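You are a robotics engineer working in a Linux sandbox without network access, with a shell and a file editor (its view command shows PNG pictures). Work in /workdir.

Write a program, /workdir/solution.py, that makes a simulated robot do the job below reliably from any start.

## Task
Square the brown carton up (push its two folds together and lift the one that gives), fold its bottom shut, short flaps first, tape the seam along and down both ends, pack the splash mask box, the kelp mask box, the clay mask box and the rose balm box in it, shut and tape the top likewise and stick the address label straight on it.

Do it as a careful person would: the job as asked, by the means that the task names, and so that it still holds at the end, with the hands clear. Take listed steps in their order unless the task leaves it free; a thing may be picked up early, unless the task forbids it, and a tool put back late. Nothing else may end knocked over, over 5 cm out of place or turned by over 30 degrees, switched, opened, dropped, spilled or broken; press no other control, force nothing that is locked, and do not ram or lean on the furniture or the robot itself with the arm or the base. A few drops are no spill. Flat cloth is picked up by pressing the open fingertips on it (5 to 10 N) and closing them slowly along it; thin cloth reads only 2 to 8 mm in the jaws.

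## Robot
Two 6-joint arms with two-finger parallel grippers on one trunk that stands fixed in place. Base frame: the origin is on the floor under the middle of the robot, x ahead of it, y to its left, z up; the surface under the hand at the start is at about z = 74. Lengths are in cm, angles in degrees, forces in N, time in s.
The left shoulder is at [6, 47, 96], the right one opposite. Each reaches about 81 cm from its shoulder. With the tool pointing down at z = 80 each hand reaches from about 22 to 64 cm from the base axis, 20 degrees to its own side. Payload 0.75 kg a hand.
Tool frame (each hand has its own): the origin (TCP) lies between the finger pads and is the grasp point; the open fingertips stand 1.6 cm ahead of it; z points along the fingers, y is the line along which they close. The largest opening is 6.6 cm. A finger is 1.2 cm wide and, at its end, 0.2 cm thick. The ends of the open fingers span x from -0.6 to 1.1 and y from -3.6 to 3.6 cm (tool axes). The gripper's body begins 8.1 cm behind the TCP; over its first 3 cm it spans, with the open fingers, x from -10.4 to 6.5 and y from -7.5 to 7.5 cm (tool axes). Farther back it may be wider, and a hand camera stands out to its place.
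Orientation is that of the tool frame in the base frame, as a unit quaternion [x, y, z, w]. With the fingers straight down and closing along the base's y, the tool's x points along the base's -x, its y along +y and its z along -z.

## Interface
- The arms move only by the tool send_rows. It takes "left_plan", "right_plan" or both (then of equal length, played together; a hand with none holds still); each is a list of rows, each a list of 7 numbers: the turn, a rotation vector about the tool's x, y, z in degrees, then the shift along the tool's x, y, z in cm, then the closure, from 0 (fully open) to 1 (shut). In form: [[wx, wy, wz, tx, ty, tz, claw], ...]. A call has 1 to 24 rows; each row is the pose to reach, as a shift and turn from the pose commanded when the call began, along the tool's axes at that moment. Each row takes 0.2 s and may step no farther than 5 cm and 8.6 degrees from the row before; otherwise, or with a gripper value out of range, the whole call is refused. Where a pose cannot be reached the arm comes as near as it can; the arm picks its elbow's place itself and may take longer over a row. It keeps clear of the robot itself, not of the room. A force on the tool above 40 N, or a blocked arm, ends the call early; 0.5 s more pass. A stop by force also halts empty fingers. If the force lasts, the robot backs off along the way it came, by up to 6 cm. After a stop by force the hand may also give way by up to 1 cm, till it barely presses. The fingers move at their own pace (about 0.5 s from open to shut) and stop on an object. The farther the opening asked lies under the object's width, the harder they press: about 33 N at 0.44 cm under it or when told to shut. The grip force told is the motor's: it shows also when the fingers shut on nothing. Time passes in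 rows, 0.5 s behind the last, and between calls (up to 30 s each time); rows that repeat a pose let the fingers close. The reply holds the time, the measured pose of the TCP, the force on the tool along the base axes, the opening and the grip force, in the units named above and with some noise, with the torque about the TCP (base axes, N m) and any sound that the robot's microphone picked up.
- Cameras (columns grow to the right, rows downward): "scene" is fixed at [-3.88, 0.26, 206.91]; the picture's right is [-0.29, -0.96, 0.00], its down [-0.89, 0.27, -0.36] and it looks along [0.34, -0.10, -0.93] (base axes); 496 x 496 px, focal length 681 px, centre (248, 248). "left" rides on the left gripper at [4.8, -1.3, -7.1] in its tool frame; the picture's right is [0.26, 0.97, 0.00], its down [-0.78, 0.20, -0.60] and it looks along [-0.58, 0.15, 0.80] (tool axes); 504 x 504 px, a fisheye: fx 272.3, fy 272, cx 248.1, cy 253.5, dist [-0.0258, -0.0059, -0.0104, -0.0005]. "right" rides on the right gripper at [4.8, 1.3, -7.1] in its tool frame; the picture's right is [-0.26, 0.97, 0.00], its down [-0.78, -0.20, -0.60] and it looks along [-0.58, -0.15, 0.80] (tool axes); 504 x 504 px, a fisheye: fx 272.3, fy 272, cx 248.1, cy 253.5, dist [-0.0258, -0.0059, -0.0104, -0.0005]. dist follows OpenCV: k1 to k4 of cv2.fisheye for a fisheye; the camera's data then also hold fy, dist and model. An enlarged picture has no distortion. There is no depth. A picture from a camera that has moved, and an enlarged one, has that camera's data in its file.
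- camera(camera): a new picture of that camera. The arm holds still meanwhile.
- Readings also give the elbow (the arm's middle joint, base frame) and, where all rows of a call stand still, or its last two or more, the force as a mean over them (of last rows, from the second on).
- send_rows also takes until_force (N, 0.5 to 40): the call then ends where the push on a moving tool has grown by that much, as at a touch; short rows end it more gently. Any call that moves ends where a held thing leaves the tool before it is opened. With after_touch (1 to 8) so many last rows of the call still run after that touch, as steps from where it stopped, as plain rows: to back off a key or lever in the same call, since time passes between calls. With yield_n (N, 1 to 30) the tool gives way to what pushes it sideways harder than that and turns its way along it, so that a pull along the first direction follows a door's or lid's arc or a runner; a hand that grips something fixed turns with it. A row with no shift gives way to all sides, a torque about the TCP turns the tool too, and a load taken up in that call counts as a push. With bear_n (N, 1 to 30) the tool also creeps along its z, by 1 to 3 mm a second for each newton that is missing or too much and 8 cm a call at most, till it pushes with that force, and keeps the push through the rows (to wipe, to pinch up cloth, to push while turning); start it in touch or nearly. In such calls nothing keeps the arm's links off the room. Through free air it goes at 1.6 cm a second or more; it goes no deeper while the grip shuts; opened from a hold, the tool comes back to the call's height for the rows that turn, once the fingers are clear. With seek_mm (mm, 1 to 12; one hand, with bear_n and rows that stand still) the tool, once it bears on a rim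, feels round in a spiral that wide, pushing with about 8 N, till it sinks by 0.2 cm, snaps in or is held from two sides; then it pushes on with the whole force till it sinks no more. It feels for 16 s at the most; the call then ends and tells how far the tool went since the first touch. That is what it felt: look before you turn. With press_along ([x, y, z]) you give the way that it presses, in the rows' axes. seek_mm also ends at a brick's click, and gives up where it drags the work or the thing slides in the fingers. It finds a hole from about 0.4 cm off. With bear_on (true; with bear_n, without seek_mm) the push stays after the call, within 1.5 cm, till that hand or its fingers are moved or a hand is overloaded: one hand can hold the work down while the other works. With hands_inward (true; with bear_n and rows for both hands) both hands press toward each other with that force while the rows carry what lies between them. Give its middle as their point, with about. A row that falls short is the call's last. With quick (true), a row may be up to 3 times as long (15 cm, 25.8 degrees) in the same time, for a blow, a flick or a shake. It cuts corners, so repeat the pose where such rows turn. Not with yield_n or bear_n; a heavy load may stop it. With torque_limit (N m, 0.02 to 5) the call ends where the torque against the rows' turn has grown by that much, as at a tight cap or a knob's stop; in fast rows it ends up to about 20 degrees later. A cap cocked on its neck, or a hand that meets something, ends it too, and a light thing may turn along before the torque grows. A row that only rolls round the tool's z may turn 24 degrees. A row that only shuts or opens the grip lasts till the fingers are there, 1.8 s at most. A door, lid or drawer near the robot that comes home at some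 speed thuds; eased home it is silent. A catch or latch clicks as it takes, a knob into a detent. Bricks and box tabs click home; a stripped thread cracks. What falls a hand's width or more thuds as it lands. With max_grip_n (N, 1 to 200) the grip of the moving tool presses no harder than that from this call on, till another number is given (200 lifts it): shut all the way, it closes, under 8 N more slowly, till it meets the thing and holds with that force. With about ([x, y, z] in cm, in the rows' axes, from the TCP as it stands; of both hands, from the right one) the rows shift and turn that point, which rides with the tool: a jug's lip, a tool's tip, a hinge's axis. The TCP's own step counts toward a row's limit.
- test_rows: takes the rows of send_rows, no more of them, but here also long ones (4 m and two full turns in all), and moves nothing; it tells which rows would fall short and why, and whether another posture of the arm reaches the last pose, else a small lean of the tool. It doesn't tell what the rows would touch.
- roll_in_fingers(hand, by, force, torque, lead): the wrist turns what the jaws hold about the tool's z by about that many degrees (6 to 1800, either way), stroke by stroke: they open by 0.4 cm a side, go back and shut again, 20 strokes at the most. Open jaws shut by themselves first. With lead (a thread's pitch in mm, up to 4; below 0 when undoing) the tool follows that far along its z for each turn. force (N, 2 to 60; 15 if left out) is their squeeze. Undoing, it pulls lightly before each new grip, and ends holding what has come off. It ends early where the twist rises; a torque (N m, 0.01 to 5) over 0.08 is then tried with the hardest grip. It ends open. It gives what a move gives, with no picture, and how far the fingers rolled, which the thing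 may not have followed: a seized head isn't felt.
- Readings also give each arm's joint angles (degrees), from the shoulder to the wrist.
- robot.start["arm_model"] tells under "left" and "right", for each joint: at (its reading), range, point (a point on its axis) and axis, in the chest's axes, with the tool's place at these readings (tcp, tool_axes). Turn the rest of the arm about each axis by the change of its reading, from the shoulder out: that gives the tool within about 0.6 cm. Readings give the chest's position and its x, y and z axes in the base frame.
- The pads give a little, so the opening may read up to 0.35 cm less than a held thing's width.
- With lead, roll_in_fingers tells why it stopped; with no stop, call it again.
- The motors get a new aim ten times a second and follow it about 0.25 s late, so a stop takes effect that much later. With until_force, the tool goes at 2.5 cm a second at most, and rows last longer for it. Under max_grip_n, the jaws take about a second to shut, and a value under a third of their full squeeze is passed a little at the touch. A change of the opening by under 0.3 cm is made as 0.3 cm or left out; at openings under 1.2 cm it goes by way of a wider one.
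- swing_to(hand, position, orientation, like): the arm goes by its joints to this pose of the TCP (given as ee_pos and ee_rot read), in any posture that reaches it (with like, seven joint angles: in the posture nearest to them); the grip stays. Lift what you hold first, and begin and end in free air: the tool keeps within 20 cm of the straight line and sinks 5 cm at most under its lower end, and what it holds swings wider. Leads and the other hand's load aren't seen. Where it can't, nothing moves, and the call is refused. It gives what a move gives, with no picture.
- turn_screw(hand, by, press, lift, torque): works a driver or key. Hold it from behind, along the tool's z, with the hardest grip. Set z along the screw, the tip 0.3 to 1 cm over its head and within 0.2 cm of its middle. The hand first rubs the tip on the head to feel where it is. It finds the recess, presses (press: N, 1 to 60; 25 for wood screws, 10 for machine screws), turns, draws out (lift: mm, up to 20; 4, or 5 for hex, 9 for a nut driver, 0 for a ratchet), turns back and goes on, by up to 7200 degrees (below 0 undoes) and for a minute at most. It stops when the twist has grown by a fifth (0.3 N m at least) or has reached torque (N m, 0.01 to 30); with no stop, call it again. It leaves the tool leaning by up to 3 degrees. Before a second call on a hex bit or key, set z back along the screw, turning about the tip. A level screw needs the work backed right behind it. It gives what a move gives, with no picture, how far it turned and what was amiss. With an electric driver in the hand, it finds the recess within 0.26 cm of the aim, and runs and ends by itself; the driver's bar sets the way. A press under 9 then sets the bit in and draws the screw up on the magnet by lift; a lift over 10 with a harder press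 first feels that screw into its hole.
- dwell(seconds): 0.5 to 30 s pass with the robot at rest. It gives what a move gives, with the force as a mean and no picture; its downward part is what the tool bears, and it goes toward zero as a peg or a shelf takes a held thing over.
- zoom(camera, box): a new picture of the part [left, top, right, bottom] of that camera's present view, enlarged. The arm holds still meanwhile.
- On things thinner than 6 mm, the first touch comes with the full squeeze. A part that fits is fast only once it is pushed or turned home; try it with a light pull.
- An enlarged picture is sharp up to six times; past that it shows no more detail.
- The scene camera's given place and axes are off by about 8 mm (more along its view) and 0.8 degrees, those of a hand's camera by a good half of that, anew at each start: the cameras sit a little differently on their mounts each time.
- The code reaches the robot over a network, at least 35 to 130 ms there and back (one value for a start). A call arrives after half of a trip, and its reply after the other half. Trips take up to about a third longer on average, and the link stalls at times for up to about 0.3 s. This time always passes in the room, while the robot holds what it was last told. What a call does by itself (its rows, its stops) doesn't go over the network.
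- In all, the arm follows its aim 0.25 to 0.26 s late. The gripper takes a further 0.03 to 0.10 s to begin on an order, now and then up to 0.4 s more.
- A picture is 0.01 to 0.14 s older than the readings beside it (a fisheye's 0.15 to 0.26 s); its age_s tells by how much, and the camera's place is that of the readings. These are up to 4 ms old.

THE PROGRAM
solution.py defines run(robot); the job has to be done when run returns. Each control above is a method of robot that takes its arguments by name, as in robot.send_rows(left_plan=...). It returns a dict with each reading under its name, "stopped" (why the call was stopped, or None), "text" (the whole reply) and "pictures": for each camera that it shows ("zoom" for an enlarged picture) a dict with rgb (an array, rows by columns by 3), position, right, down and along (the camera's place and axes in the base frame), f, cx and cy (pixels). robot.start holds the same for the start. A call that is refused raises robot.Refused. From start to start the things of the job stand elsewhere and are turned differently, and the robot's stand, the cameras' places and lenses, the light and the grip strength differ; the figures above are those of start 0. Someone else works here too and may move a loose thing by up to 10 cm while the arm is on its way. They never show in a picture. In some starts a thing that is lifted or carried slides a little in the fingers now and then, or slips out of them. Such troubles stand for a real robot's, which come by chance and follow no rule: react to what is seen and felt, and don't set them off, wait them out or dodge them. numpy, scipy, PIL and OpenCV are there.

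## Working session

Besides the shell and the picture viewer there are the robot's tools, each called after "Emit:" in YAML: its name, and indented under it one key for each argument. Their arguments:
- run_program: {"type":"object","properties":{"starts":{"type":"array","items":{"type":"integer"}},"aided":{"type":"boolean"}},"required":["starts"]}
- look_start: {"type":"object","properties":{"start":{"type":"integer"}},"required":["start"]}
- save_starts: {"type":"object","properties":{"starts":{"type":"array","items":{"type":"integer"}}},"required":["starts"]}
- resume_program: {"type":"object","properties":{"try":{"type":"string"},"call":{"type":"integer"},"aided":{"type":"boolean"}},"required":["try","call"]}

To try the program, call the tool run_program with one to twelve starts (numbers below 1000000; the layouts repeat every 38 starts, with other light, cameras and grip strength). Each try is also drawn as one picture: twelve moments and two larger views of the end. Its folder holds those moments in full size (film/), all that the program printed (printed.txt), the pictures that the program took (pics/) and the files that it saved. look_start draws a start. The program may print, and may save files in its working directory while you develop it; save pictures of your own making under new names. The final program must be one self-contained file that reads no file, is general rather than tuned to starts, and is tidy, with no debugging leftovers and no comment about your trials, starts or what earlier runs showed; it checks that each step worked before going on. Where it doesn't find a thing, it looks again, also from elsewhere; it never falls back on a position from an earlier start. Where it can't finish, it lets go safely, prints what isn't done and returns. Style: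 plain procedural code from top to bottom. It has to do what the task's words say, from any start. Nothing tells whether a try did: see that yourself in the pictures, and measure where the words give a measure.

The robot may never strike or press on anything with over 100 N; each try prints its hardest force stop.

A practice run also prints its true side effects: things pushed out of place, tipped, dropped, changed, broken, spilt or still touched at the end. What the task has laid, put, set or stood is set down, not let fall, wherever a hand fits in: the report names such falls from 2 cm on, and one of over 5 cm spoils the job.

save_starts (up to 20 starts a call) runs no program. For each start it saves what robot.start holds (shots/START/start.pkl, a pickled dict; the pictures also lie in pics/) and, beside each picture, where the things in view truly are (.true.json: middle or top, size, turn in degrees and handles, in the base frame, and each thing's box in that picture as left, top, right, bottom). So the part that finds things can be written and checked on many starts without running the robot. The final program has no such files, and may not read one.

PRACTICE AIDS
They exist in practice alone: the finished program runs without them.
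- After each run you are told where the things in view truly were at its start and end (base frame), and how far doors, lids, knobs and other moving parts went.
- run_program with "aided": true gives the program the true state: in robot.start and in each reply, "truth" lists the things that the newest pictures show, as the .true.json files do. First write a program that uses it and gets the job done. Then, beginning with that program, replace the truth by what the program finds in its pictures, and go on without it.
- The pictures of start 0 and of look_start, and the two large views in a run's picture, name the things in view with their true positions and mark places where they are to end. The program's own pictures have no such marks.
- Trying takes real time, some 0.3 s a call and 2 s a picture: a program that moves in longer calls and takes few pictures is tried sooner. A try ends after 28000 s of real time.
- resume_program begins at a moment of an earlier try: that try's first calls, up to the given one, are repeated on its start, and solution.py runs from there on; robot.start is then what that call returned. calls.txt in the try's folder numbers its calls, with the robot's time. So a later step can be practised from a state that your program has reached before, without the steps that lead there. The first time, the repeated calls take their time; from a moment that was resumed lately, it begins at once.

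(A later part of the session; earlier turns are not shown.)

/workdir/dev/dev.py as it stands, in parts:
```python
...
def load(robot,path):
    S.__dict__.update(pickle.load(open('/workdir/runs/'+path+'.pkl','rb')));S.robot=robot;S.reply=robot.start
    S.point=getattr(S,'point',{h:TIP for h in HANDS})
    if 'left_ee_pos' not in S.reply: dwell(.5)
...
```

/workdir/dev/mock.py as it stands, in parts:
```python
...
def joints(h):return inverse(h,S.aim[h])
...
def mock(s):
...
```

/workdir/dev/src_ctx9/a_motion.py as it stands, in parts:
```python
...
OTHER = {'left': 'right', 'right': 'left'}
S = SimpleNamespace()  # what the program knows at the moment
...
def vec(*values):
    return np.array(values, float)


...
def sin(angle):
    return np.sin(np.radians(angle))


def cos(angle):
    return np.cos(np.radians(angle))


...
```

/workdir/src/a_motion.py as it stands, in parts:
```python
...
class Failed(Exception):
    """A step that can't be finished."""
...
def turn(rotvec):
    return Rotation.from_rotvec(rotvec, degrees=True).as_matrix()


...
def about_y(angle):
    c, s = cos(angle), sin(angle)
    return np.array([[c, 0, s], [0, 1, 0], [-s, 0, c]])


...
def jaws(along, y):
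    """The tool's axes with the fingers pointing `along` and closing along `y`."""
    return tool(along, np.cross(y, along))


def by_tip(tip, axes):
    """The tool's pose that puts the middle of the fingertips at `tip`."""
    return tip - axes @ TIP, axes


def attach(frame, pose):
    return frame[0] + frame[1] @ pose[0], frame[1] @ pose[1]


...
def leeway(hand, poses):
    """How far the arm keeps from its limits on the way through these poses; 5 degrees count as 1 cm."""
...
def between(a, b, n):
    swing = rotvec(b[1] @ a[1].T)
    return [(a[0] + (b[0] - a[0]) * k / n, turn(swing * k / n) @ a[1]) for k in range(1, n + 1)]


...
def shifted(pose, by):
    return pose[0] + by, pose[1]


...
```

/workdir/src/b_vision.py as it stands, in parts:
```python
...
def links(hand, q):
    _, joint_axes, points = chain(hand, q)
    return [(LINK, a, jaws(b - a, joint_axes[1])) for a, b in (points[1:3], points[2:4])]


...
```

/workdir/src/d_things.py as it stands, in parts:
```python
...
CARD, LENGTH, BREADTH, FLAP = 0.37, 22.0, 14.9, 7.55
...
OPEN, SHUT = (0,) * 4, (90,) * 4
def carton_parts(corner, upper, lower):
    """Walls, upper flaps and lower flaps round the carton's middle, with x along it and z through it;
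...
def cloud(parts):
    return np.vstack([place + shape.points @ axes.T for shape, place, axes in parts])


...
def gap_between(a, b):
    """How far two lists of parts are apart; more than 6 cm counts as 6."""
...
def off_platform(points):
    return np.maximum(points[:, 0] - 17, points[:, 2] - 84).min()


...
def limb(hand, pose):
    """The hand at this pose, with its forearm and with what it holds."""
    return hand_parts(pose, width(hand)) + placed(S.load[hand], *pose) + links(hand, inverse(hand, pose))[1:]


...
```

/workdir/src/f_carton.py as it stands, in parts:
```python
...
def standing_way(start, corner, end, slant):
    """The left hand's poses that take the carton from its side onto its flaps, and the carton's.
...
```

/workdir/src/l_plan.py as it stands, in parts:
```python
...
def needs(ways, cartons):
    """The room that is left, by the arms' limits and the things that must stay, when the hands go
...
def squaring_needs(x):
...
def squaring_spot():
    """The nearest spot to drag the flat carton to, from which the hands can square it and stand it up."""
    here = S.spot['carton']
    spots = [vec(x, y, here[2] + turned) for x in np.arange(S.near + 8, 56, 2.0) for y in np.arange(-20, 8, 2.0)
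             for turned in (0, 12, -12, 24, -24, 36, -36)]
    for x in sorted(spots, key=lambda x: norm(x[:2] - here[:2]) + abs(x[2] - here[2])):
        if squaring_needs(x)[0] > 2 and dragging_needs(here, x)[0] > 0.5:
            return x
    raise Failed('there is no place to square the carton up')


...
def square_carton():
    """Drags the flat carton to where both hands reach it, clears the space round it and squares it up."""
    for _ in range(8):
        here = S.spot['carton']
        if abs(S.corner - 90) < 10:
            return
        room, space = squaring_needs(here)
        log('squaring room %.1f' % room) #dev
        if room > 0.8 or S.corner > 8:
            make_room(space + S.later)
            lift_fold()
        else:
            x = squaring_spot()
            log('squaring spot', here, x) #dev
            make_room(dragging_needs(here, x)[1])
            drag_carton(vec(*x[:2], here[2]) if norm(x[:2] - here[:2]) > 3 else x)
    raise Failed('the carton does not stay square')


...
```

```bash
cd /workdir; cat src/j_pack.py src/k_label.py; cat dev/dev.py dev/mock.py dev/mk.sh dev/l.sh dev/off.py
```

```text
# ---------------------------------------------------------------- packing

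FLOOR = 2 * CARD
THICK = [block((-size / 2, size / 2), (-5, CARD / 2), heights)
         for size, heights in [(LENGTH, (-5.55, 5.55)), (BREADTH, (-5.2, 5.2))] * 2
         + [(LENGTH, (0, FLAP)), (BREADTH, (0, FLAP))] * 2]  # the walls and upper flaps, thickened outward
# each box's place across the carton, the box under it and its roll on the way in
PLACES = {'splash mask box': (4.7, None, 20), 'kelp mask box': (-3.4, None, -16),
          'clay mask box': (3.95, 'splash mask box', 0), 'rose balm box': (-2.85, 'kelp mask box', 0)}


def slots(name):
    """Places for a box: along and across the carton, the height it stands at, its turn and its roll.
    Two go side by side on the floor, the others across them in the middle, where the short flaps
    don't sweep."""
    n, under, roll = PLACES[name]
    if under:
        return [(0, S.row * n, FLOOR + size_of(under)[2], 90, 0)]
    return [(u, S.row * n, FLOOR, 0, S.row * roll) for u in (0, 1.5, -1.5)]


def packing_way(frame, name, hand, slot, hold):
    """The hand's poses from over the carton down to the slot; a rolled box lands on its inner edge."""
    u, n, level, yaw, roll = slot
    edge = size_of(name) / 2 * vec(0, np.sign(roll), 1)
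    box = vec(u, n, level + 0.1 + abs(roll) / 50 - STANCES['upright'] + edge[2]) - edge + turn(roll * X) @ edge
    last = attach(frame, attach((box, turn(roll * X) @ about_z(yaw)), hold))
    tip = last[0] + last[1] @ TIP + 4.5 * frame[1] @ turn(roll * X) @ Z
    return [leaning(hand, tip + up * Z, last[1], 1) for up in (15.5 - level, 8 - level / 2, 0)] + [last]


def packing_room(carton, name, way, hold):
    """How far the hand, opened a little, and the box keep from the carton and the boxes in it."""
    shell = [(shape, *part[1:]) for shape, part in zip(THICK, carton)]
    boxes = [part for other in S.packed for part in S.parts[other]]
    return min(min(gap_between(hand_parts(pose, size_of(name)[1] + 0.5), shell + boxes) + 0.5,
                   gap_between(placed(S.shape[name][0], *attach(pose, invert(hold))), shell + boxes * (k < 3)))
               for k, pose in enumerate(way))


def packings(frame, carton, name, spare):
    """The ways to get a box in, each a hand, its hold and a slot; the best first."""
    results = []
    for hand, hold in box_grips(name, (0, 8, 16, 24)):
        ways = [(slot, packing_way(frame, name, hand, slot, hold)) for slot in slots(name)]
        rooms = [(min(0.3, packing_room(carton, name, way, hold)) - 0.01 * k, slot)
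                 for k, (slot, way) in enumerate(ways) if slack(hand, way[-1]) > spare and leeway(hand, way) > 0.5]
        if rooms and max(rooms)[0] > -0.5:
            results.append((max(rooms)[0] - 0.001 * len(results), hand, hold, max(rooms)[1]))
    return [result[1:] for result in sorted(results, key=lambda result: -result[0])]


def packing_choice(name, x, around):
    """The best way to pack a box that stands at x: its spot, turned by half a turn or not, and a packing."""
    return next(((spot, *option) for option in S.packings[name] for spot in (x, x + 180 * Z)
                 if picking_pose(name, spot, *option[:2], around)), None)


def packable(name, x):
    """Whether the box could be packed from x, once the carton stands open and the earlier boxes are in."""
    earlier = list(BOXES)[:list(BOXES).index(name)]
    return bool(packing_choice(name, x, others('carton', name, *earlier) + S.open_carton))


def put_in(name, hand, slot):
    """Sets the held box into its slot."""
    frame = carton_frame()
    way = packing_way(frame, name, hand, slot, S.hold[hand])
    if not carry(name, hand, way[0]):
        return
    go({hand: way[1:3]}, step=2)
    move({hand: way[3]}, step=0.8, hold=2)
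    status(hand, 'in') #dev
    if lag(hand)[2] < -2:
        move({hand: way[2::-1]}, step=1.5)
        raise Failed(f'the {name} does not go in')
    let_go(hand, 1 - (size_of(name)[1] + 0.55) / 6.6)
    move({hand: way[2::-1]}, step=1.5)
    S.shape[name] = S.shape[name][0], slot[2] + size_of(name)[2] / 2, None
    note(name, vec(*(frame[0] + frame[1] @ vec(*slot[:2], 0))[:2], S.spot['carton'][2] + slot[3]))
    S.packed.append(name)
    x, support = fit(model_of(name), S.spot[name], (1, 1, 5), see_carton(flaps=(0, 2)), others(name))
    log('packed', name, vec(*slot), 'expected', S.spot[name], 'seen', x, '%.2f' % support, truth().get(name, {}).get('centre')) #dev
    if support > 0.3:
        note(name, x)


def pack(name):
    """Packs a box; one that stands badly for that is first moved to a better spot."""
    for _ in range(8):
        if name in S.packed:
            return
        S.open_carton = S.parts['carton']
        S.packings[name] = packings(carton_frame(), S.open_carton, name, 0.6)
        best = packing_choice(name, S.spot[name], others(name))
        log('pack', name, len(S.packings[name]), best and (best[1], vec(*best[3]))) #dev
        if best:
            note(name, best[0])
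            if pick(name, *best[1:3]):
                put_in(name, best[1], best[3])
        elif not (shift_box(name, S.open_carton, packable) or not grips_at(name, S.spot[name]) and drag_box(name)):
            break
    if name not in S.packed:
        raise Failed(f'the {name} could not be packed')


def pack_boxes():
    """Opens the carton wide where both hands reach into it and packs the boxes."""
    if max(S.upper[0], S.upper[2]) > -15:
        slide_carton(S.packing - SPIN)
    spread_flaps(S.packing)
    for name in BOXES:
        pack(name)
    for name in BOXES:
        S.parts[name] = []


# ---------------------------------------------------------------- the label

PINCH = 4.3  # from the label's middle to the fingertips that hold it


def label_pose(frame, back, height, pitch, skew):
    """The left fingertips, one over the other, behind the label's middle and pitched down."""
    return by_tip(frame[0] + frame[1] @ vec(-PINCH - back, 0, height),
                  frame[1] @ about_y(pitch) @ about_z(skew) @ jaws(X, Z))


def label_on_feeder():
    return attach(on_table('feeder', S.spot['feeder']), (LABEL_ON_FEEDER, about_z(90)))


def label_on_carton():
    """The label's place: lengthwise in the middle of the top, between the seam and the far long edge."""
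    return attach(carton_frame(), (vec(0, 3.3, TOP), np.eye(3)))


def peeling_way(skew):
    """The left hand's poses to the label's free end, and from there upward till it is off the feeder."""
    return [label_pose(label_on_feeder(), *step, skew) for step in
            ((5, 9, 20), (4, 0.5, 15), (0, 0.1, 15), (-0.3, 1.5, 22), (-1.3, 4, 28), (-2.8, 7.5, 30), (-2.8, 17, 28))]


def laying_way(skew):
    """The left hand's poses that set the label's far end down first and then the rest, and that leave it."""
    return [label_pose(label_on_carton(), back, height, 32, skew) for back, height in
            ((-3, 13), (-3, 7.5), (-1.5, 5), (-0.5, 2.8), (-0.1, 1.4), (0, 1.1), (3.5, 1.1), (7, 8))]


def label_room(skew):
    peeling = peeling_way(skew)
    return min(2, leeway('left', peeling + laying_way(skew)), *(
        clearance(hand_parts(pose, 2.7), others('feeder')) for pose in peeling[:3]))


def see_label(frame, views):
    """How far the label is turned from that pose, or None if it isn't there."""
    x, support = max((fit(lambda x: [(LABEL, frame[0] + frame[1] @ vec(*x[:2], 0), frame[1] @ about_z(x[2] + 90))],
                          (along, 0, 0), (0.8, 0.8, 4), views) for along in (0, -2, 2)), key=lambda result: result[1])
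    log('label', x, '%.2f' % support) #dev
    return x[2] if support > FOUND else None


def pressing_pose(along, height=0.0):
    place, axes = label_on_carton()
    return leaning('right', place + axes @ vec(along, 0, 0.2 + height), axes @ tool(0.15 * Y - Z, -X))


def press_label(along):
    go({'right': [pressing_pose(along, 5), pressing_pose(along, 1.2)]})
    move({'right': pressing_pose(along)}, step=0.5, hold=2, pushes={'right': -8 * Z})


def rub_label(along):
    move({'right': pressing_pose(along)}, step=0.8, hold=2)
    ease('right')
    shift('right', 5 * Z)


def stick_label():
    """Peels the label off the feeder, lays it on the carton and rubs it down."""
    skew = max((0, -10, -20, -30, 10), key=label_room)
    log('skew', skew, '%.1f' % label_room(skew)) #dev
    park('right')
    grip('left', 0.6)
    travel('left', peeling_way(skew)[0])
    confirm('feeder', glance(label_on_feeder()[0], 16, 'left'))
    way = peeling_way(skew)
    go({'left': way[1]}, step=2)
    go({'left': way[2]}, step=1)
    grip('left', 1)
    move({'left': way[3:]}, step=0.8, angle=5)
    way = laying_way(skew)
    go({'left': way[0]}, step=2.5)
    move({'left': way[1:5]}, step=0.7)
    grip('right', 0.55)
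    travel('right', pressing_pose(3, 8))
    press_label(3)
    send({'left': [way[5]] * 2}, {'left': 0.78})
    move({'left': way[6]}, step=0.5)
    move({'left': way[7]}, step=1.5)
    park('left')
    rub_label(-5.4)
    press_label(0)
    rub_label(5.4)
    views = see_carton()
    turned = see_label(label_on_carton(), views)
    if turned is None or abs(turned) > 10:
        raise Failed('the label is not straight on the carton')


# ======== dev only
import pickle,time,os
np.set_printoptions(precision=2,suppress=True,linewidth=170)
def save(name='state'):
    dwell(.5);pickle.dump({k:v for k,v in S.__dict__.items() if k not in ('robot','reply')},open(name+'.pkl','wb'));print('SAVED',name,S.reply['t'])
def load(robot,path):
    S.__dict__.update(pickle.load(open('/workdir/runs/'+path+'.pkl','rb')));S.robot=robot;S.reply=robot.start
    S.point=getattr(S,'point',{h:TIP for h in HANDS})
    if 'left_ee_pos' not in S.reply: dwell(.5)
def slim(v):
    return SimpleNamespace(**{k:x for k,x in v.__dict__.items() if k not in ('tone','depth')})
def truth(cams=('scene',)):
    t={}
    for c in cams: t.update({k['name']:k for k in S.robot.camera(camera=c).get('truth') or []})
    return t
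def log(*a):
    with open('log.txt','a') as f: print(*a,file=f)
def tell(tag='',cams=('scene',)):
    t=truth(cams);o=[]
    for n,v in t.items():
        w=n.split()
        if n=='brown carton': o.insert(0,f"C{v['centre']}y{v['yaw']:.0f}t{v['tilt']}")
        elif n.startswith('brown carton') and 'now' in v and abs(v['now'])>1.5: o.append(''.join(k[0] for k in [w[2].replace('back','k')]+w[3:])+f"={v['now']:.0f}")
    log(tag,S.reply['t'],' '.join(o[:1]+sorted(o[1:])))
def status(h,tag=''):
    log(f"{tag} t{S.reply['t']} {h[0]} tip{tip_of(h)} lag{lag(h)} r{rotvec(pose_of(h)[1]@S.aim[h][1].T).round(1)} push{S.push[h].round(1)} F{vec(*S.reply[h+'_contact_force'])} w{width(h)} q{joints(h).round(0)}",(S.reply['stopped'] or '')[:30])
_take=take
def take(r):
    _take(r)
    odd={k:v for k,v in r.items() if k not in ('text','pictures','truth','t') and v is not None and not any(w in k for w in ('ee_','force','torque','width','joint','elbow','chest','still press','stops so far','stopped in'))}
    if odd and odd!={'heard':'rip'}: log('  !',r['t'],str(odd)[:170])
_fit=fit
def fit(*a,**k):
    r=_fit(*a,**k);S.last_fit=r;return r
_confirm=confirm
def confirm(name,views):
    x=S.spot[name];ok=_confirm(name,views);log('confirm',S.reply['t'],name[:6],ok,S.spot[name],'d',S.spot[name]-x,'%.2f'%S.last_fit[1]);return ok
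_see=see_carton
def see_carton(*a,**k):
    v=_see(*a,**k);log('see',S.reply['t'],S.spot['carton'],'corner %.1f'%S.corner,np.round(S.upper),'%.2f'%S.last_fit[1]);tell('   true');return v
def true_gun(t):
    from scipy.optimize import least_squares
    d=vec(*t['handles'][0])-vec(*t['centre'])
    def res(w):
        M=turn(w);A=M[:,0];y=heading(t['yaw'])
        return np.r_[(M@vec(-9.34,-1.7,0)-d)/.05,(np.degrees(np.arccos(np.clip(M[2,2],-1,1)))-t['tilt'])/.3,(A[0]*y[1]-A[1]*y[0])/(.005*np.hypot(*A[:2])+.002)]
    M=turn(least_squares(res,rotvec(held_gun()[1])).x)
    return vec(*t['centre'])+M@vec(3.15,.77,0),M
def where(tag='',cams=('scene','right','left')):
    t={}
    for c in cams:
        t.update(truth((c,)))
        if 'red tape gun' in t and 'brown carton inside top' in t: break
    if 'brown carton inside top' in t: k=t['brown carton inside top'];S.true_frame=vec(*k['centre'][:2],74+STANCES[S.stance]),about_z(carton_frame()[1][0,0]*0+S.spot['carton'][2]+wrap(k['yaw']-S.spot['carton'][2],180))
    if 'red tape gun' not in t: return log(tag,'no truth')
    c,M=true_gun(t['red tape gun']);F=getattr(S,'true_frame',carton_frame());r=F[1].T@(c+M@ROLLER-F[0]);G=F[1].T@M;f=carton_frame()
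    log(tag,r.round(1),'L%.0f'%np.degrees(np.arctan2(G[0,0],-G[2,0])),'ax',np.degrees(G[::2,2]).round(),'mine',(f[1].T@(attach(held_gun(),(ROLLER,np.eye(3)))[0]-f[0])).round(1),'F',(f[1].T@vec(*S.reply['right_contact_force'])).round(),'w',width('right'),S.heard[-8:]);S.heard=''
# kinematic mock: python3 dev/mock.py [-v] layouts...
exec(open('/workdir/dev/off.py').read())
import traceback,io
V='-v' in sys.argv;OUT=[];rng=np.random.default_rng(0)
def log(*a):
    t=' '.join(str(k) for k in a);OUT.append(t)
    if V: print(t,flush=True)
def status(*a):pass
tell=where=save=dwell=status
def truth():return {}
def pose_of(h):return S.aim[h]
def joints(h):return inverse(h,S.aim[h])
def forget(h):S.push[h]=np.zeros(3)
def settle(*a,**k):pass
def width(h):
    if h in S.carrying: return 2.2 if S.carrying[h]=='gun' else size_of(S.carrying[h])[1]
    return max(6.6*(1-S.claw[h]),.3)
def holds(h,s):return True
WARN={}
def warn(kind,val):
    st=[f.name for f in traceback.extract_stack() if f.name not in('warn','send','move','go','shift','swing','work','<genexpr>','<lambda>')]
    k=(kind,st[-2]+'.'+st[-1]);WARN[k]=min(WARN.get(k,9),val)
def send(paths,claws=None,pushes=None,**o):
    S.claw.update(claws or {});st=[f.name for f in traceback.extract_stack()];n=max(map(len,paths.values()));S.reply['t']+=n*.2+.7
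    for h,path in paths.items():
        q=np.array([inverse(h,p) for p in [S.aim[h]]+path])
        lw=min((q-LIMITS[:,0]).min()/5,(LIMITS[:,1]-q).min()/5,*(slack(h,p) for p in path))
        if lw<.3 and 'travel' not in st or lw<-.5: warn('reach '+h[0],lw)
        if np.abs(np.diff(q,axis=0)).max()>60: warn('flip '+h[0],0)
        if 'travel' not in st:
            skip=['carton']*(not any(k in st for k in('pick','set_down','drag_box','take_gun','return_gun')))+S.packed+['feeder']*('stick_label' in st and S.reply['t']<S.__dict__.get('tl',1e9))
            skip+=[S.cur]*any(k in st for k in('pick','set_down','drag_box'))+['gun']*any(k in st for k in('take_gun','return_gun'))
            for k in range(len(path)-1,-1,-3):
                o_=OTHER[h];op=paths[o_][min(k,len(paths[o_])-1)] if o_ in paths else S.aim[o_];me=limb(h,path[k])
                for name,parts in list(S.parts.items())+[('arm',limb(o_,op))]:
                    if name not in skip:
                        g=gap_between(me,parts)
                        if g<0: warn('hit '+h[0]+' '+name[:6],g)
                P=cloud(me);g=np.maximum(P[:,0]-17,P[:,2]-84).min()
                if g<0: warn('platform '+h[0],g)
                if P[:,2].min()<S.table-.9: warn('table '+h[0],P[:,2].min()-S.table)
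    S.aim.update({h:p[-1] for h,p in paths.items()});S.heard+='rip';return True
def glance(*a):return []
def overview(*a):return None
def confirm(name,v):S.cur=name;return True
def fit(m,x,*a,**k):return np.array(x,float),.7
def check_carton():
    for n,p in S.parts.items():
        if n!='carton' and n not in S.packed and gap_between(p,S.parts['carton'])<0.3: warn('carton on '+n[:6],gap_between(p,S.parts['carton']))
def see_carton(flaps=(),changes=()):
    st=[f.name for f in traceback.extract_stack()]
    note('carton',S.spot['carton']+SPIN*('spread_flaps' in st and 'slide_carton' not in st)+NOISE*rng.normal(size=3)*vec(.5,.5,2)*(st[-2]!='put_in'));check_carton();watch();return []
NOISE=float(next((a[2:] for a in sys.argv if a.startswith('-n')),0))
def mock(s):
    layout(s);WARN.clear();OUT.clear()
    if s in(6,7,20,22,28,31,35):
        y=cloud(S.parts['carton'])[:,1].min();note('gun',vec(S.spot['gun'][0],y-12,12))
    S.robot=SimpleNamespace(Refused=ZeroDivisionError);S.reply={'t':0};S.heard='';S.claw={h:0 for h in HANDS};S.point={h:TIP for h in HANDS};S.carrying={};S.home=None;S.cur=None
    S.aim={h:forward(h,AWAY) for h in HANDS};S.push={h:np.zeros(3) for h in HANDS};t0=time.process_time();res='OK'
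    for text,step in STEPS[1:]:
        try: step()
        except Failed as e: res=f'FAIL {text}: {e} @'+'.'.join(f.name for f in traceback.extract_tb(e.__traceback__)[-3:]);break
    n=lambda w:sum(t.startswith(w) for t in OUT)
    print(s,res,'shifts',n('shift'),'drags',n('drag '),'cdrag',n('squaring spot'),'slides',n('slide'),'cpu %d'%(time.process_time()-t0),'; '.join(f'{k[0]} {k[1]} {v:.1f}' for k,v in WARN.items()),flush=True)
    open(f'/tmp/mock{s}.txt','w').write('\n'.join(OUT)+'\n');pickle.dump({k:v for k,v in S.__dict__.items() if k!='robot'},open(f'/tmp/mock{s}.pkl','wb'))
if __name__=='__main__':
    for s in [int(a) for a in sys.argv[1:] if a[0]!='-'] or range(38): mock(s)
#!/bin/bash
# usage: mk.sh < experiment
cd /workdir; cat src/*.py dev/dev.py > dev/core.py; cat dev/core.py - > solution.py; python3 -m py_compile solution.py; python3 -m pyflakes solution.py 2>/dev/null | grep -i undefined
#!/bin/bash
cd /workdir; r=${1:-$(ls -d runs/* | tail -1)}; cat $r/log.txt | sed 's/np.float64//g; s/  */ /g; s/\[ /[/g'; dev/at.sh $(basename $r); tail -1 $r/calls.txt
# offline helpers
import sys,glob,pickle,time
exec(''.join(open(f).read() for f in sorted(glob.glob('/workdir/src/*.py'))))
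np.set_printoptions(precision=2,suppress=True,linewidth=170)
def case(run):
    st=pickle.load(open(f'/workdir/runs/{run}/state.pkl','rb'));S.__dict__.update(st);S.table=TABLE;S.parts={};S.spot={}
    views,t=pickle.load(open(f'/workdir/runs/{run}/views.pkl','rb'))
    return [prepare(v) for v in views],t
def mont(ims,cols,path='/workdir/view/a.png',size=None):
    if size: ims=[cv2.resize(i,(size,int(size*i.shape[0]/i.shape[1])),interpolation=cv2.INTER_AREA) for i in ims]
    h=max(i.shape[0] for i in ims);w=max(i.shape[1] for i in ims);rows=-(-len(ims)//cols)
    out=np.zeros((rows*h,cols*w,3),np.uint8)
    for k,i in enumerate(ims):
        if i.ndim==2: i=np.dstack([i]*3)
        out[k//cols*h:k//cols*h+i.shape[0],k%cols*w:k%cols*w+i.shape[1]]=i
    cv2.imwrite(path,out[...,::-1])
def draw(view,parts,around=(),k=2,crop=True,col=(255,0,255)):
    im=cv2.resize(view.rgb,None,fx=k,fy=k,interpolation=cv2.INTER_CUBIC);P=outline(parts)
    ok=facing(view,P,list(parts)+list(around))&in_sight(view,P[:,0],project(view,P[:,0]))
    a=project(view,P[:,0]-.5*P[:,1])*k-.5;b=project(view,P[:,0]+.5*P[:,1])*k-.5
    for p,q in zip(a[ok],b[ok]): cv2.line(im,tuple((p*8).astype(int)),tuple((q*8).astype(int)),col,1,cv2.LINE_AA,3)
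    if crop and ok.any():
        lo=a[ok].min(0);hi=a[ok].max(0);c=(lo+hi)/2;h=(hi-lo).max()/2*1.15+8
        M=np.array([[1,0,h-c[0]],[0,1,h-c[1]]]);im=cv2.warpAffine(im,M.round(),(int(2*h),)*2)
    return im
RUNS=['068_start%d'%s for s in (9,12,17,19,36,20,29,24)];R70=['070_start%d'%s for s in (24,48,41,72)]
import json
def truth0(s):
    t={}
    for f in glob.glob(f'/workdir/shots/{s%38}/pics/000_*.true.json'): t.update({k['name']:k for k in json.load(open(f))['things']})
    return t
def state(path):
    S.__dict__.update(pickle.load(open(f'/workdir/runs/{path}.pkl','rb')));S.hold=getattr(S,'hold',{});S.packed=getattr(S,'packed',[])
def layout(s):
    L,S.near=pickle.load(open('/workdir/dev/layouts.pkl','rb'))[s];S.table=TABLE;S.shape=dict(SHAPES);S.spot={};S.parts={};S.packed=[];S.hold={};S.load={h:[] for h in HANDS}
    S.reply={'left_width':6.6,'right_width':6.6}
    for n,x in L.items(): note(n,x)
    note_carton(L['carton'],'on its side',2,OPEN)
    points = cloud(others());S.span = points[:, 1].min(), points[:, 1].max() + 4
```

```bash
cd /workdir; ls dev/src_ctx9; grep -n -A32 "def standing_way" dev/src_ctx9/*.py | cut -d- -f3- | cut -c1-170 | head -70; python3 - <<'E'
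import pickle,numpy as np
L=pickle.load(open('dev/layouts.pkl','rb'))
for s in range(38):
    l,n=L[s];print(s,n,' '.join('%s(%.0f,%.0f,%.0f)'%(k[:2],*v) for k,v in l.items()))
E
```

```text
a_motion.py
b_vision.py
c_fit.py
d_things.py
e_boxes.py
f_carton.py
g_flaps.py
h_tape.py
i_over.py
j_pack.py
k_label.py
dev/src_ctx9/f_carton.py:147:def standing_way(start, corner, end):
    """The left hand's poses that take the carton from its side onto its flaps, and the carton's."""
    first = attach(start, (BREADTH / 2 * vec(cos(corner), 0, sin(corner)) + CARD * Z, np.column_stack([X, Z, -Y])))
    parts = carton_parts(corner, OPEN, OPEN)
    points, frames = cloud(parts), [first]
    for place, axes in [first] + between(first, end, 8):
        frames.append((vec(*place[:2], S.table + 3 - (points @ axes[2]).min()), axes))
    place, axes = parts[6][1:]
    return [attach(frame, attach((place, axes * vec(-1, -1, 1)), FLAP_GRIP)) for frame in frames + [end]], frames


def stand_carton(x):
    """Turns the carton from its side onto its top flaps by the upper one of its bottom flaps."""
    end = vec(*x[:2], S.table + STANCES['on its flaps']), about_z(x[2])
    way = standing_way(carton_frame(), S.corner, end)[0]
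    park('right')
    grip('left', 0.3)
    before = shifted(way[0], -7 * way[0][1][:, 2])
    travel('left', before)
    go({'left': way[0]}, step=2)
    grip('left', 1)
    status('left','pinched');tell()
    move({'left': way[1:-1]}, step=2, angle=5)
    status('left','turned');tell()
    settle('left')
    move({'left': shifted(way[-1], -0.2 * Z)}, step=0.8)
    status('left','down');tell()
    grip('left', 0.3)
    shift('left', 3 * Z - 7 * way[-1][1][:, 2])
    note_carton(x, 'on its flaps', S.corner, OPEN)
    see_carton(flaps=range(4))
0 22 sp(35,-3,-2) ke(61,-10,71) cl(35,9,40) ro(31,23,79) fe(56,14,-104) ca(37,-20,-78) gu(42,-61,0)
1 27 sp(34,21,95) ke(55,8,1) cl(43,31,88) ro(53,18,-179) fe(69,21,-90) ca(47,-12,-111) gu(55,-50,12)
2 22 sp(36,10,0) ke(54,9,-61) cl(44,32,-104) ro(31,25,108) fe(55,23,-90) ca(41,-8,-90) gu(46,-49,0)
3 22 sp(34,9,11) ke(63,6,107) cl(35,29,-79) ro(32,19,73) fe(51,27,-90) ca(41,-12,-101) gu(48,-50,1)
4 27 sp(35,-6,-160) ke(63,-6,-36) cl(49,18,155) ro(38,5,-17) fe(60,8,-90) ca(46,-23,-90) gu(51,-64,0)
5 22 sp(38,4,-17) ke(54,4,-171) cl(42,19,178) ro(29,16,43) fe(57,16,-88) ca(46,-20,-88) gu(47,-56,6)
6 22 sp(37,-7,5) ke(57,-5,-158) cl(46,11,-65) ro(32,5,-165) fe(58,11,-89) ca(43,-26,-94) gu(57,-68,56)
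7 27 sp(46,17,-41) ke(66,14,175) cl(46,32,-174) ro(32,26,-23) fe(62,26,-72) ca(45,-8,-78) gu(53,-41,-60)
8 27 sp(41,2,-3) ke(59,3,167) cl(43,12,-59) ro(33,13,109) fe(65,16,-98) ca(48,-16,-70) gu(63,-52,18)
9 27 sp(37,-12,-5) ke(58,-8,170) cl(43,3,-45) ro(33,10,-100) fe(57,7,-96) ca(45,-33,-79) gu(50,-70,0)
10 27 sp(40,-7,6) ke(60,-4,-63) cl(46,3,173) ro(44,12,-98) fe(59,12,-80) ca(52,-25,-72) gu(63,-61,-16)
11 22 sp(36,10,0) ke(51,10,-16) cl(32,19,63) ro(38,28,7) fe(53,23,-80) ca(41,-9,-103) gu(51,-51,11)
12 32 sp(43,3,-2) ke(60,5,178) cl(57,22,19) ro(48,13,165) fe(69,17,-83) ca(48,-15,-103) gu(64,-51,8)
13 27 sp(46,12,5) ke(62,18,-155) cl(45,27,112) ro(36,22,-65) fe(60,32,-79) ca(41,-7,-69) gu(58,-42,9)
14 27 sp(33,19,80) ke(64,16,-100) cl(48,15,52) ro(35,34,129) fe(52,29,-99) ca(45,-6,-74) gu(61,-40,31)
15 22 sp(40,16,-112) ke(62,8,92) cl(38,29,-22) ro(30,18,-94) fe(56,26,-85) ca(40,-10,-53) gu(62,-49,-11)
16 22 sp(38,-1,2) ke(59,-10,-84) cl(37,7,164) ro(42,18,-97) fe(58,16,-80) ca(40,-21,-94) gu(49,-56,12)
17 22 sp(36,10,0) ke(59,10,-82) cl(43,16,-96) ro(41,25,-36) fe(55,23,-90) ca(41,-8,-90) gu(46,-48,8)
18 22 sp(45,-1,-10) ke(60,-3,-114) cl(46,10,40) ro(30,14,-66) fe(60,14,-79) ca(40,-18,-100) gu(54,-62,-10)
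19 22 sp(34,9,12) ke(63,16,-105) cl(31,18,22) ro(34,29,-23) fe(51,25,-96) ca(35,-9,-66) gu(50,-46,20)
20 27 sp(35,6,108) ke(52,8,-4) cl(46,19,-11) ro(33,22,-93) fe(62,20,-81) ca(54,-20,-81) gu(54,-58,-28)
21 32 sp(52,-1,157) ke(53,17,62) cl(40,19,176) ro(38,8,62) fe(65,13,-90) ca(51,-18,-90) gu(57,-57,6)
22 27 sp(41,-0,0) ke(58,-0,0) cl(44,9,-63) ro(34,19,-24) fe(60,13,-90) ca(56,-19,-96) gu(51,-57,56)
23 27 sp(38,11,171) ke(58,9,-11) cl(48,22,-22) ro(36,26,24) fe(66,22,-101) ca(45,-10,-74) gu(54,-45,22)
24 27 sp(48,17,78) ke(65,14,129) cl(47,33,-170) ro(32,23,86) fe(60,28,-90) ca(46,-3,-90) gu(52,-42,10)
25 27 sp(42,2,2) ke(61,8,177) cl(43,18,-38) ro(34,17,9) fe(66,19,-88) ca(45,-14,-83) gu(56,-50,-2)
26 22 sp(39,5,-27) ke(59,4,-127) cl(31,18,-63) ro(41,21,76) fe(58,19,-93) ca(40,-14,-88) gu(44,-55,0)
27 27 sp(39,10,-11) ke(64,9,-75) cl(46,30,-1) ro(53,16,-172) fe(66,23,-93) ca(47,-7,-107) gu(64,-51,16)
28 27 sp(39,26,170) ke(57,6,-168) cl(41,14,165) ro(41,3,-127) fe(56,20,-91) ca(44,-16,-103) gu(60,-46,-50)
29 22 sp(37,-10,-17) ke(69,-22,58) cl(38,0,113) ro(51,6,125) fe(64,3,-103) ca(38,-30,-69) gu(43,-70,0)
30 22 sp(34,3,146) ke(61,-6,21) cl(49,1,-8) ro(38,16,167) fe(58,13,-102) ca(35,-17,-91) gu(56,-60,14)
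31 22 sp(37,8,172) ke(55,10,-154) cl(34,17,6) ro(31,27,119) fe(55,26,-81) ca(42,-10,-85) gu(46,-40,24)
32 22 sp(42,14,-87) ke(54,9,7) cl(42,28,89) ro(31,18,-123) fe(57,25,-68) ca(42,-12,-76) gu(57,-50,-9)
33 27 sp(50,16,-161) ke(64,13,-83) cl(42,32,180) ro(33,34,-70) fe(60,31,-95) ca(44,-7,-86) gu(53,-41,10)
34 22 sp(35,-2,11) ke(50,-0,28) cl(37,10,12) ro(37,19,-151) fe(54,15,-93) ca(48,-21,-107) gu(55,-61,16)
35 22 sp(38,4,163) ke(56,-3,-8) cl(45,18,-7) ro(34,17,132) fe(59,13,-83) ca(43,-21,-85) gu(50,-62,-44)
36 27 sp(38,-7,166) ke(45,17,-108) cl(46,2,40) ro(34,16,-60) fe(60,8,-90) ca(46,-23,-90) gu(52,-62,10)
37 32 sp(44,-4,-16) ke(60,-7,-3) cl(44,9,-50) ro(46,18,-4) fe(60,9,-101) ca(52,-25,-76) gu(62,-64,-1)
```

```bash
cd /workdir; grep -n "FLAP_GRIP =" dev/src_ctx9/*.py; python3 - <<'E'
import re
p='src/f_carton.py';s=open(p).read()
a=s.index('def standing_way');b=s.index('def stand_carton')
s=s[:a]+'''def standing_way(start, corner, end):
    """The left hand's poses that take the carton from its side onto its flaps, and the carton's.
    The fingers lie on the flap at the slant that leaves the most room."""
    first = attach(start, (BREADTH / 2 * vec(cos(corner), 0, sin(corner)) + CARD * Z, np.column_stack([X, Z, -Y])))
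    parts = carton_parts(corner, OPEN, OPEN)
    points, frames, ways = cloud(parts), [first], []
    for place, axes in [first] + between(first, end, 8):
        frames.append((vec(*place[:2], S.table + 3 - (points @ axes[2]).min()), axes))
    for slant in (42, 35, 50, 25, 60):
        hold = attach((parts[6][1], parts[6][2] * vec(-1, -1, 1)), by_tip(vec(-1.8, 0, 3.8), jaws(about_y(-slant) @ -Z, Y)))
        way = [attach(frame, hold) for frame in frames + [end]]
        place, axes = way[0]
        before = place - 2.5 * axes[:, 2] - 3.5 * start[1][:, 1], turn(15 * np.cross(Z, axes[:, 2])) @ axes
        ways.append([before, *way, shifted(way[-1], 3 * Z - 7 * way[-1][1][:, 2])])
    return max(ways, key=lambda way: min(2.5, needs([('left', 4.6, way)], [])[0])), frames


'''+s[b:]
open(p,'w').write(s)
p='src/l_plan.py';s=open(p).read()
s=s.replace("squaring_needs(x)[0] > 2 and","squaring_needs(x)[0] > 1.2 and").replace("if room > 0.8 or S.corner > 8","if room > 0.5 or S.corner > 8")
open(p,'w').write(s)
E
(OMP_NUM_THREADS=1 timeout 550 python3 dev/mock.py $(seq 0 2 37) > /tmp/m0.txt 2>&1 &
OMP_NUM_THREADS=1 timeout 550 python3 dev/mock.py $(seq 1 2 37) > /tmp/m1.txt 2>&1; wait); sleep 5; cat /tmp/m0.txt /tmp/m1.txt | sort -n
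```

```text
dev/src_ctx9/f_carton.py:144:FLAP_GRIP = vec(-3, 0, 4.8), jaws(vec(sin(42), 0, -cos(42)), Y)
0 FAIL fold its bottom shut: the left hand has no free way @shut_bottom.stand_carton.travel shifts 4 drags 0 cdrag 1 slides 0 cpu 7 
1 OK shifts 2 drags 0 cdrag 1 slides 3 cpu 8 reach r lay_tape.roll -0.8
2 FAIL fold its bottom shut: the left hand has no free way @shut_bottom.stand_carton.travel shifts 3 drags 0 cdrag 2 slides 0 cpu 23 
3 FAIL turn the carton over: the carton can not be slid to where the arms reach it @mock.turn_over.slide_carton shifts 3 drags 0 cdrag 0 slides 1 cpu 8 table r tape_seam.return_gun -5.5
4 FAIL fold its bottom shut: the left hand has no free way @shut_bottom.stand_carton.travel shifts 3 drags 1 cdrag 1 slides 0 cpu 6 
5 FAIL square the carton up: there is no room to work @mock.square_carton.make_room shifts 2 drags 0 cdrag 2 slides 0 cpu 17 
6 FAIL turn the carton over: the carton can not be slid to where the arms reach it @mock.turn_over.slide_carton shifts 4 drags 0 cdrag 1 slides 1 cpu 7 
7 FAIL fold its bottom shut: the left hand has no free way @shut_bottom.stand_carton.travel shifts 2 drags 1 cdrag 1 slides 0 cpu 6 
8 FAIL fold its bottom shut: the left hand has no free way @shut_bottom.stand_carton.travel shifts 4 drags 0 cdrag 1 slides 0 cpu 7 
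9 FAIL turn the carton over: the carton can not be slid to where the arms reach it @mock.turn_over.slide_carton shifts 4 drags 0 cdrag 1 slides 1 cpu 7 
10 FAIL fold its bottom shut: the left hand has no free way @shut_bottom.stand_carton.travel shifts 4 drags 1 cdrag 1 slides 0 cpu 6 
11 FAIL turn the carton over: the carton can not be slid to where the arms reach it @mock.turn_over.slide_carton shifts 3 drags 0 cdrag 0 slides 1 cpu 7 
12 FAIL square the carton up: the left hand has no free way @set_down.carry.travel shifts 2 drags 0 cdrag 1 slides 0 cpu 3 
13 OK shifts 4 drags 0 cdrag 1 slides 3 cpu 11 table r tape_seam.return_gun -2.4; reach r lay_tape.roll -0.7
14 FAIL turn the carton over: the carton can not be slid to where the arms reach it @mock.turn_over.slide_carton shifts 3 drags 1 cdrag 1 slides 1 cpu 8 
15 FAIL fold its bottom shut: the left hand has no free way @shut_bottom.stand_carton.travel shifts 2 drags 0 cdrag 2 slides 0 cpu 11 reach r square_carton.lift_fold -0.3
16 OK shifts 3 drags 0 cdrag 0 slides 3 cpu 11 hit l carton pack.pick -0.1; reach r lay_tape.roll -0.7
17 FAIL fold its bottom shut: the left hand has no free way @shut_bottom.stand_carton.travel shifts 3 drags 0 cdrag 2 slides 0 cpu 24 
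18 OK shifts 4 drags 0 cdrag 0 slides 3 cpu 12 table r tape_seam.return_gun -2.4; reach r lay_tape.roll -0.8
19 FAIL turn the carton over: the carton can not be slid to where the arms reach it @mock.turn_over.slide_carton shifts 2 drags 1 cdrag 2 slides 1 cpu 35 
20 OK shifts 4 drags 0 cdrag 1 slides 3 cpu 11 reach r lay_tape.roll -0.7
21 OK shifts 5 drags 0 cdrag 1 slides 3 cpu 11 reach r lay_tape.roll -0.6
22 OK shifts 5 drags 0 cdrag 1 slides 3 cpu 12 reach r lay_tape.roll -0.7
23 FAIL fold its bottom shut: the left hand has no free way @shut_bottom.stand_carton.travel shifts 3 drags 0 cdrag 1 slides 0 cpu 7 
24 OK shifts 1 drags 0 cdrag 1 slides 3 cpu 8 table r tape_seam.return_gun -4.5; reach r lay_tape.roll -0.7
25 FAIL fold its bottom shut: the left hand has no free way @shut_bottom.stand_carton.travel shifts 5 drags 1 cdrag 1 slides 0 cpu 8 
26 FAIL turn the carton over: the carton can not be slid to where the arms reach it @mock.turn_over.slide_carton shifts 4 drags 1 cdrag 1 slides 1 cpu 8 
27 FAIL square the carton up: there is no room to work @mock.square_carton.make_room shifts 2 drags 1 cdrag 0 slides 0 cpu 8 
28 FAIL turn the carton over: the carton can not be slid to where the arms reach it @mock.turn_over.slide_carton shifts 3 drags 0 cdrag 0 slides 1 cpu 13 
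29 FAIL square the carton up: there is no place to square the carton up @mock.square_carton.squaring_spot shifts 0 drags 0 cdrag 0 slides 0 cpu 23 
30 FAIL fold its bottom shut: the left hand has no free way @shut_bottom.stand_carton.travel shifts 5 drags 0 cdrag 1 slides 0 cpu 8 
31 OK shifts 4 drags 0 cdrag 1 slides 3 cpu 13 reach r lay_tape.roll -0.7
32 FAIL fold its bottom shut: the left hand has no free way @shut_bottom.stand_carton.travel shifts 2 drags 0 cdrag 1 slides 0 cpu 5 
33 OK shifts 2 drags 0 cdrag 1 slides 3 cpu 11 table r tape_seam.return_gun -3.4; reach r lay_tape.roll -0.8
34 FAIL turn the carton over: the carton can not be slid to where the arms reach it @mock.turn_over.slide_carton shifts 5 drags 0 cdrag 1 slides 1 cpu 9 
35 FAIL fold its bottom shut: the left hand has no free way @shut_bottom.stand_carton.travel shifts 4 drags 0 cdrag 1 slides 0 cpu 8 
36 FAIL fold its bottom shut: the left hand has no free way @shut_bottom.stand_carton.travel shifts 5 drags 0 cdrag 1 slides 0 cpu 8 
37 FAIL fold its bottom shut: the left hand has no free way @shut_bottom.stand_carton.travel shifts 4 drags 0 cdrag 1 slides 0 cpu 6 
```

```bash
cd /workdir; cat >> /tmp/patch.py <<'E'
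E
python3 - <<'E'
p='dev/mock.py';s=open(p).read()
s=s.replace("NOISE=float","""def why(h,pose):
    L=limb(h,pose);P=cloud(L);o=OTHER[h]
    g={n[:4]:gap_between(L,p) for n,p in S.parts.items() if p};g['arm']=gap_between(L,limb(o,S.aim[o])+links(o,joints(o)));g['table']=P[:,2].min()-S.table;g['plat']=off_platform(P)
    return ' '.join('%s %.1f'%k for k in g.items() if k[1]<2.5)
_travel=travel
def travel(h,pose):
    try:_travel(h,pose)
    except Failed as e: raise Failed(f'{e} [from {why(h,S.aim[h])} | to {why(h,pose)} lw {leeway(h,[pose]):.1f} C{S.spot["carton"]}]')
NOISE=float""")
s=s.replace("'send','move'","'send','_travel','move'")
open(p,'w').write(s)
E
cat > dev/mocks.sh <<'E'
#!/bin/bash
# usage: mocks.sh [flags] layouts...
cd /workdir; F=(); A=(); B=(); k=0
for a in "$@"; do if [[ $a == -* ]]; then F+=($a); fi; done
L=$(for a in "$@"; do [[ $a == -* ]] || echo $a; done); [ -z "$L" ] && L=$(seq 0 37)
echo $L | tr ' ' '\n' | OMP_NUM_THREADS=1 xargs -P2 -n3 timeout 200 python3 dev/mock.py ${F[@]} 2>&1 | sort -n | sed 's/ shifts / s/; s/ drags / d/; s/ cdrag / c/; s/ slides / l/; s/mock\.//'
E
chmod +x dev/mocks.sh; dev/mocks.sh 0 2 4 7 8 12 15 23; cat /tmp/mock3.txt /tmp/mock5.txt /tmp/mock27.txt| cut -c1-150
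```

```text
0 FAIL fold its bottom shut: the left hand has no free way [from  | to cart 1.3 plat 0.8 lw 4.2 C[ 44. -20. -78.]] @shut_bottom.stand_carton.travel s4 d0 c1 l0 cpu 8 
2 FAIL fold its bottom shut: the left hand has no free way [from  | to cart 1.3 plat 1.1 lw 7.5 C[ 46.  -2. -66.]] @shut_bottom.stand_carton.travel s3 d0 c2 l0 cpu 24 
4 FAIL fold its bottom shut: the left hand has no free way [from  | to cart 1.3 plat 1.6 lw 3.5 C[ 43. -20. -90.]] @shut_bottom.stand_carton.travel s3 d1 c1 l0 cpu 6 
7 FAIL fold its bottom shut: the left hand has no free way [from  | to cart 1.3 plat 1.1 lw 5.6 C[ 45.  -2. -78.]] @shut_bottom.stand_carton.travel s2 d1 c1 l0 cpu 6 
8 FAIL fold its bottom shut: the left hand has no free way [from  | to cart 1.3 plat 2.1 lw 6.3 C[ 47.  -8. -70.]] @shut_bottom.stand_carton.travel s4 d0 c1 l0 cpu 7 
12 FAIL square the carton up: the left hand has no free way [from feed 2.4 | to feed -0.5 lw 4.1 C[  47.67  -14.8  -103.29]] @set_down.carry.travel s2 d0 c1 l0 cpu 3 
15 FAIL fold its bottom shut: the left hand has no free way [from  | to cart 1.3 lw 6.8 C[ 48.  -4. -65.]] @shut_bottom.stand_carton.travel s2 d0 c2 l0 cpu 12 reach r square_carton.lift_fold -0.3
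23 FAIL fold its bottom shut: the left hand has no free way [from  | to cart 1.3 plat 1.1 lw 7.0 C[ 45.   0. -74.]] @shut_bottom.stand_carton.travel s3 d0 c1 l0 cpu 7 
plan F [39.5 -6.   5. ] 2.3 P [ 37.  -2. -27.] row 1 ['lr', 'lr', 'lr', 'lr']
squaring room 0.9
shift splash mask box left [33.8  8.7 11. ] [25.5  28.63 90.  ] lasting
shift rose balm box left [32.  18.6 73. ] [28.5  15.13  0.  ] lasting
shift kelp mask box left [ 62.7   6.4 107. ] [ 58.5   13.63 180.  ] lasting
level [-0.4 -0.4] out [-1. -1.]
crease spreading_way ['2.9', '3.5']
crease short_way ['2.6', '2.5']
crease long_way ['5.2', '6.9']
  gun fit [  0. -15.   0.   0.   0.   0.] 0.70
heard ripripripripriprip | ripripripripripripriprip | ripripripriprip | ripripripripriprip | ripripripripriprip
slide [39.5 -6.   5. ] room -0.1 [ 8.91 13.21  0.  ]
plan F [39.5 -6.   5. ] 2.5 P [ 37.  -2. -27.] row 1 ['lr', 'lr', 'lr', 'lr']
squaring room -1.6
squaring spot [ 46.5 -20.  -88. ] [ 44.  -8. -76.]
shift splash mask box right [ 38.5   3.5 -17. ] [ 25.5  -25.66  90.  ] lasting
shift kelp mask box right [  54.    4. -171.] [ 25.5  -43.66  90.  ] lasting
squaring room -1.5
squaring spot [ 44.  -8. -88.] [ 44.  -8. -76.]
squaring room 1.3
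plan F [41. -6.  0.] 2.9 P [ 37.  -2. -27.] row 1 ['lr', 'lr', 'lr', 'lr']
squaring room 0.8
shift splash mask box left [ 39.2  10.4 -11. ] [32.   28.43 90.  ] lasting
shift rose balm box left [  52.9   15.7 -172. ] [50.   20.93  0.  ] lasting
drag kelp mask box left [ 63.8   8.7 -75. ] [ 58.8   8.7 -75. ]
```

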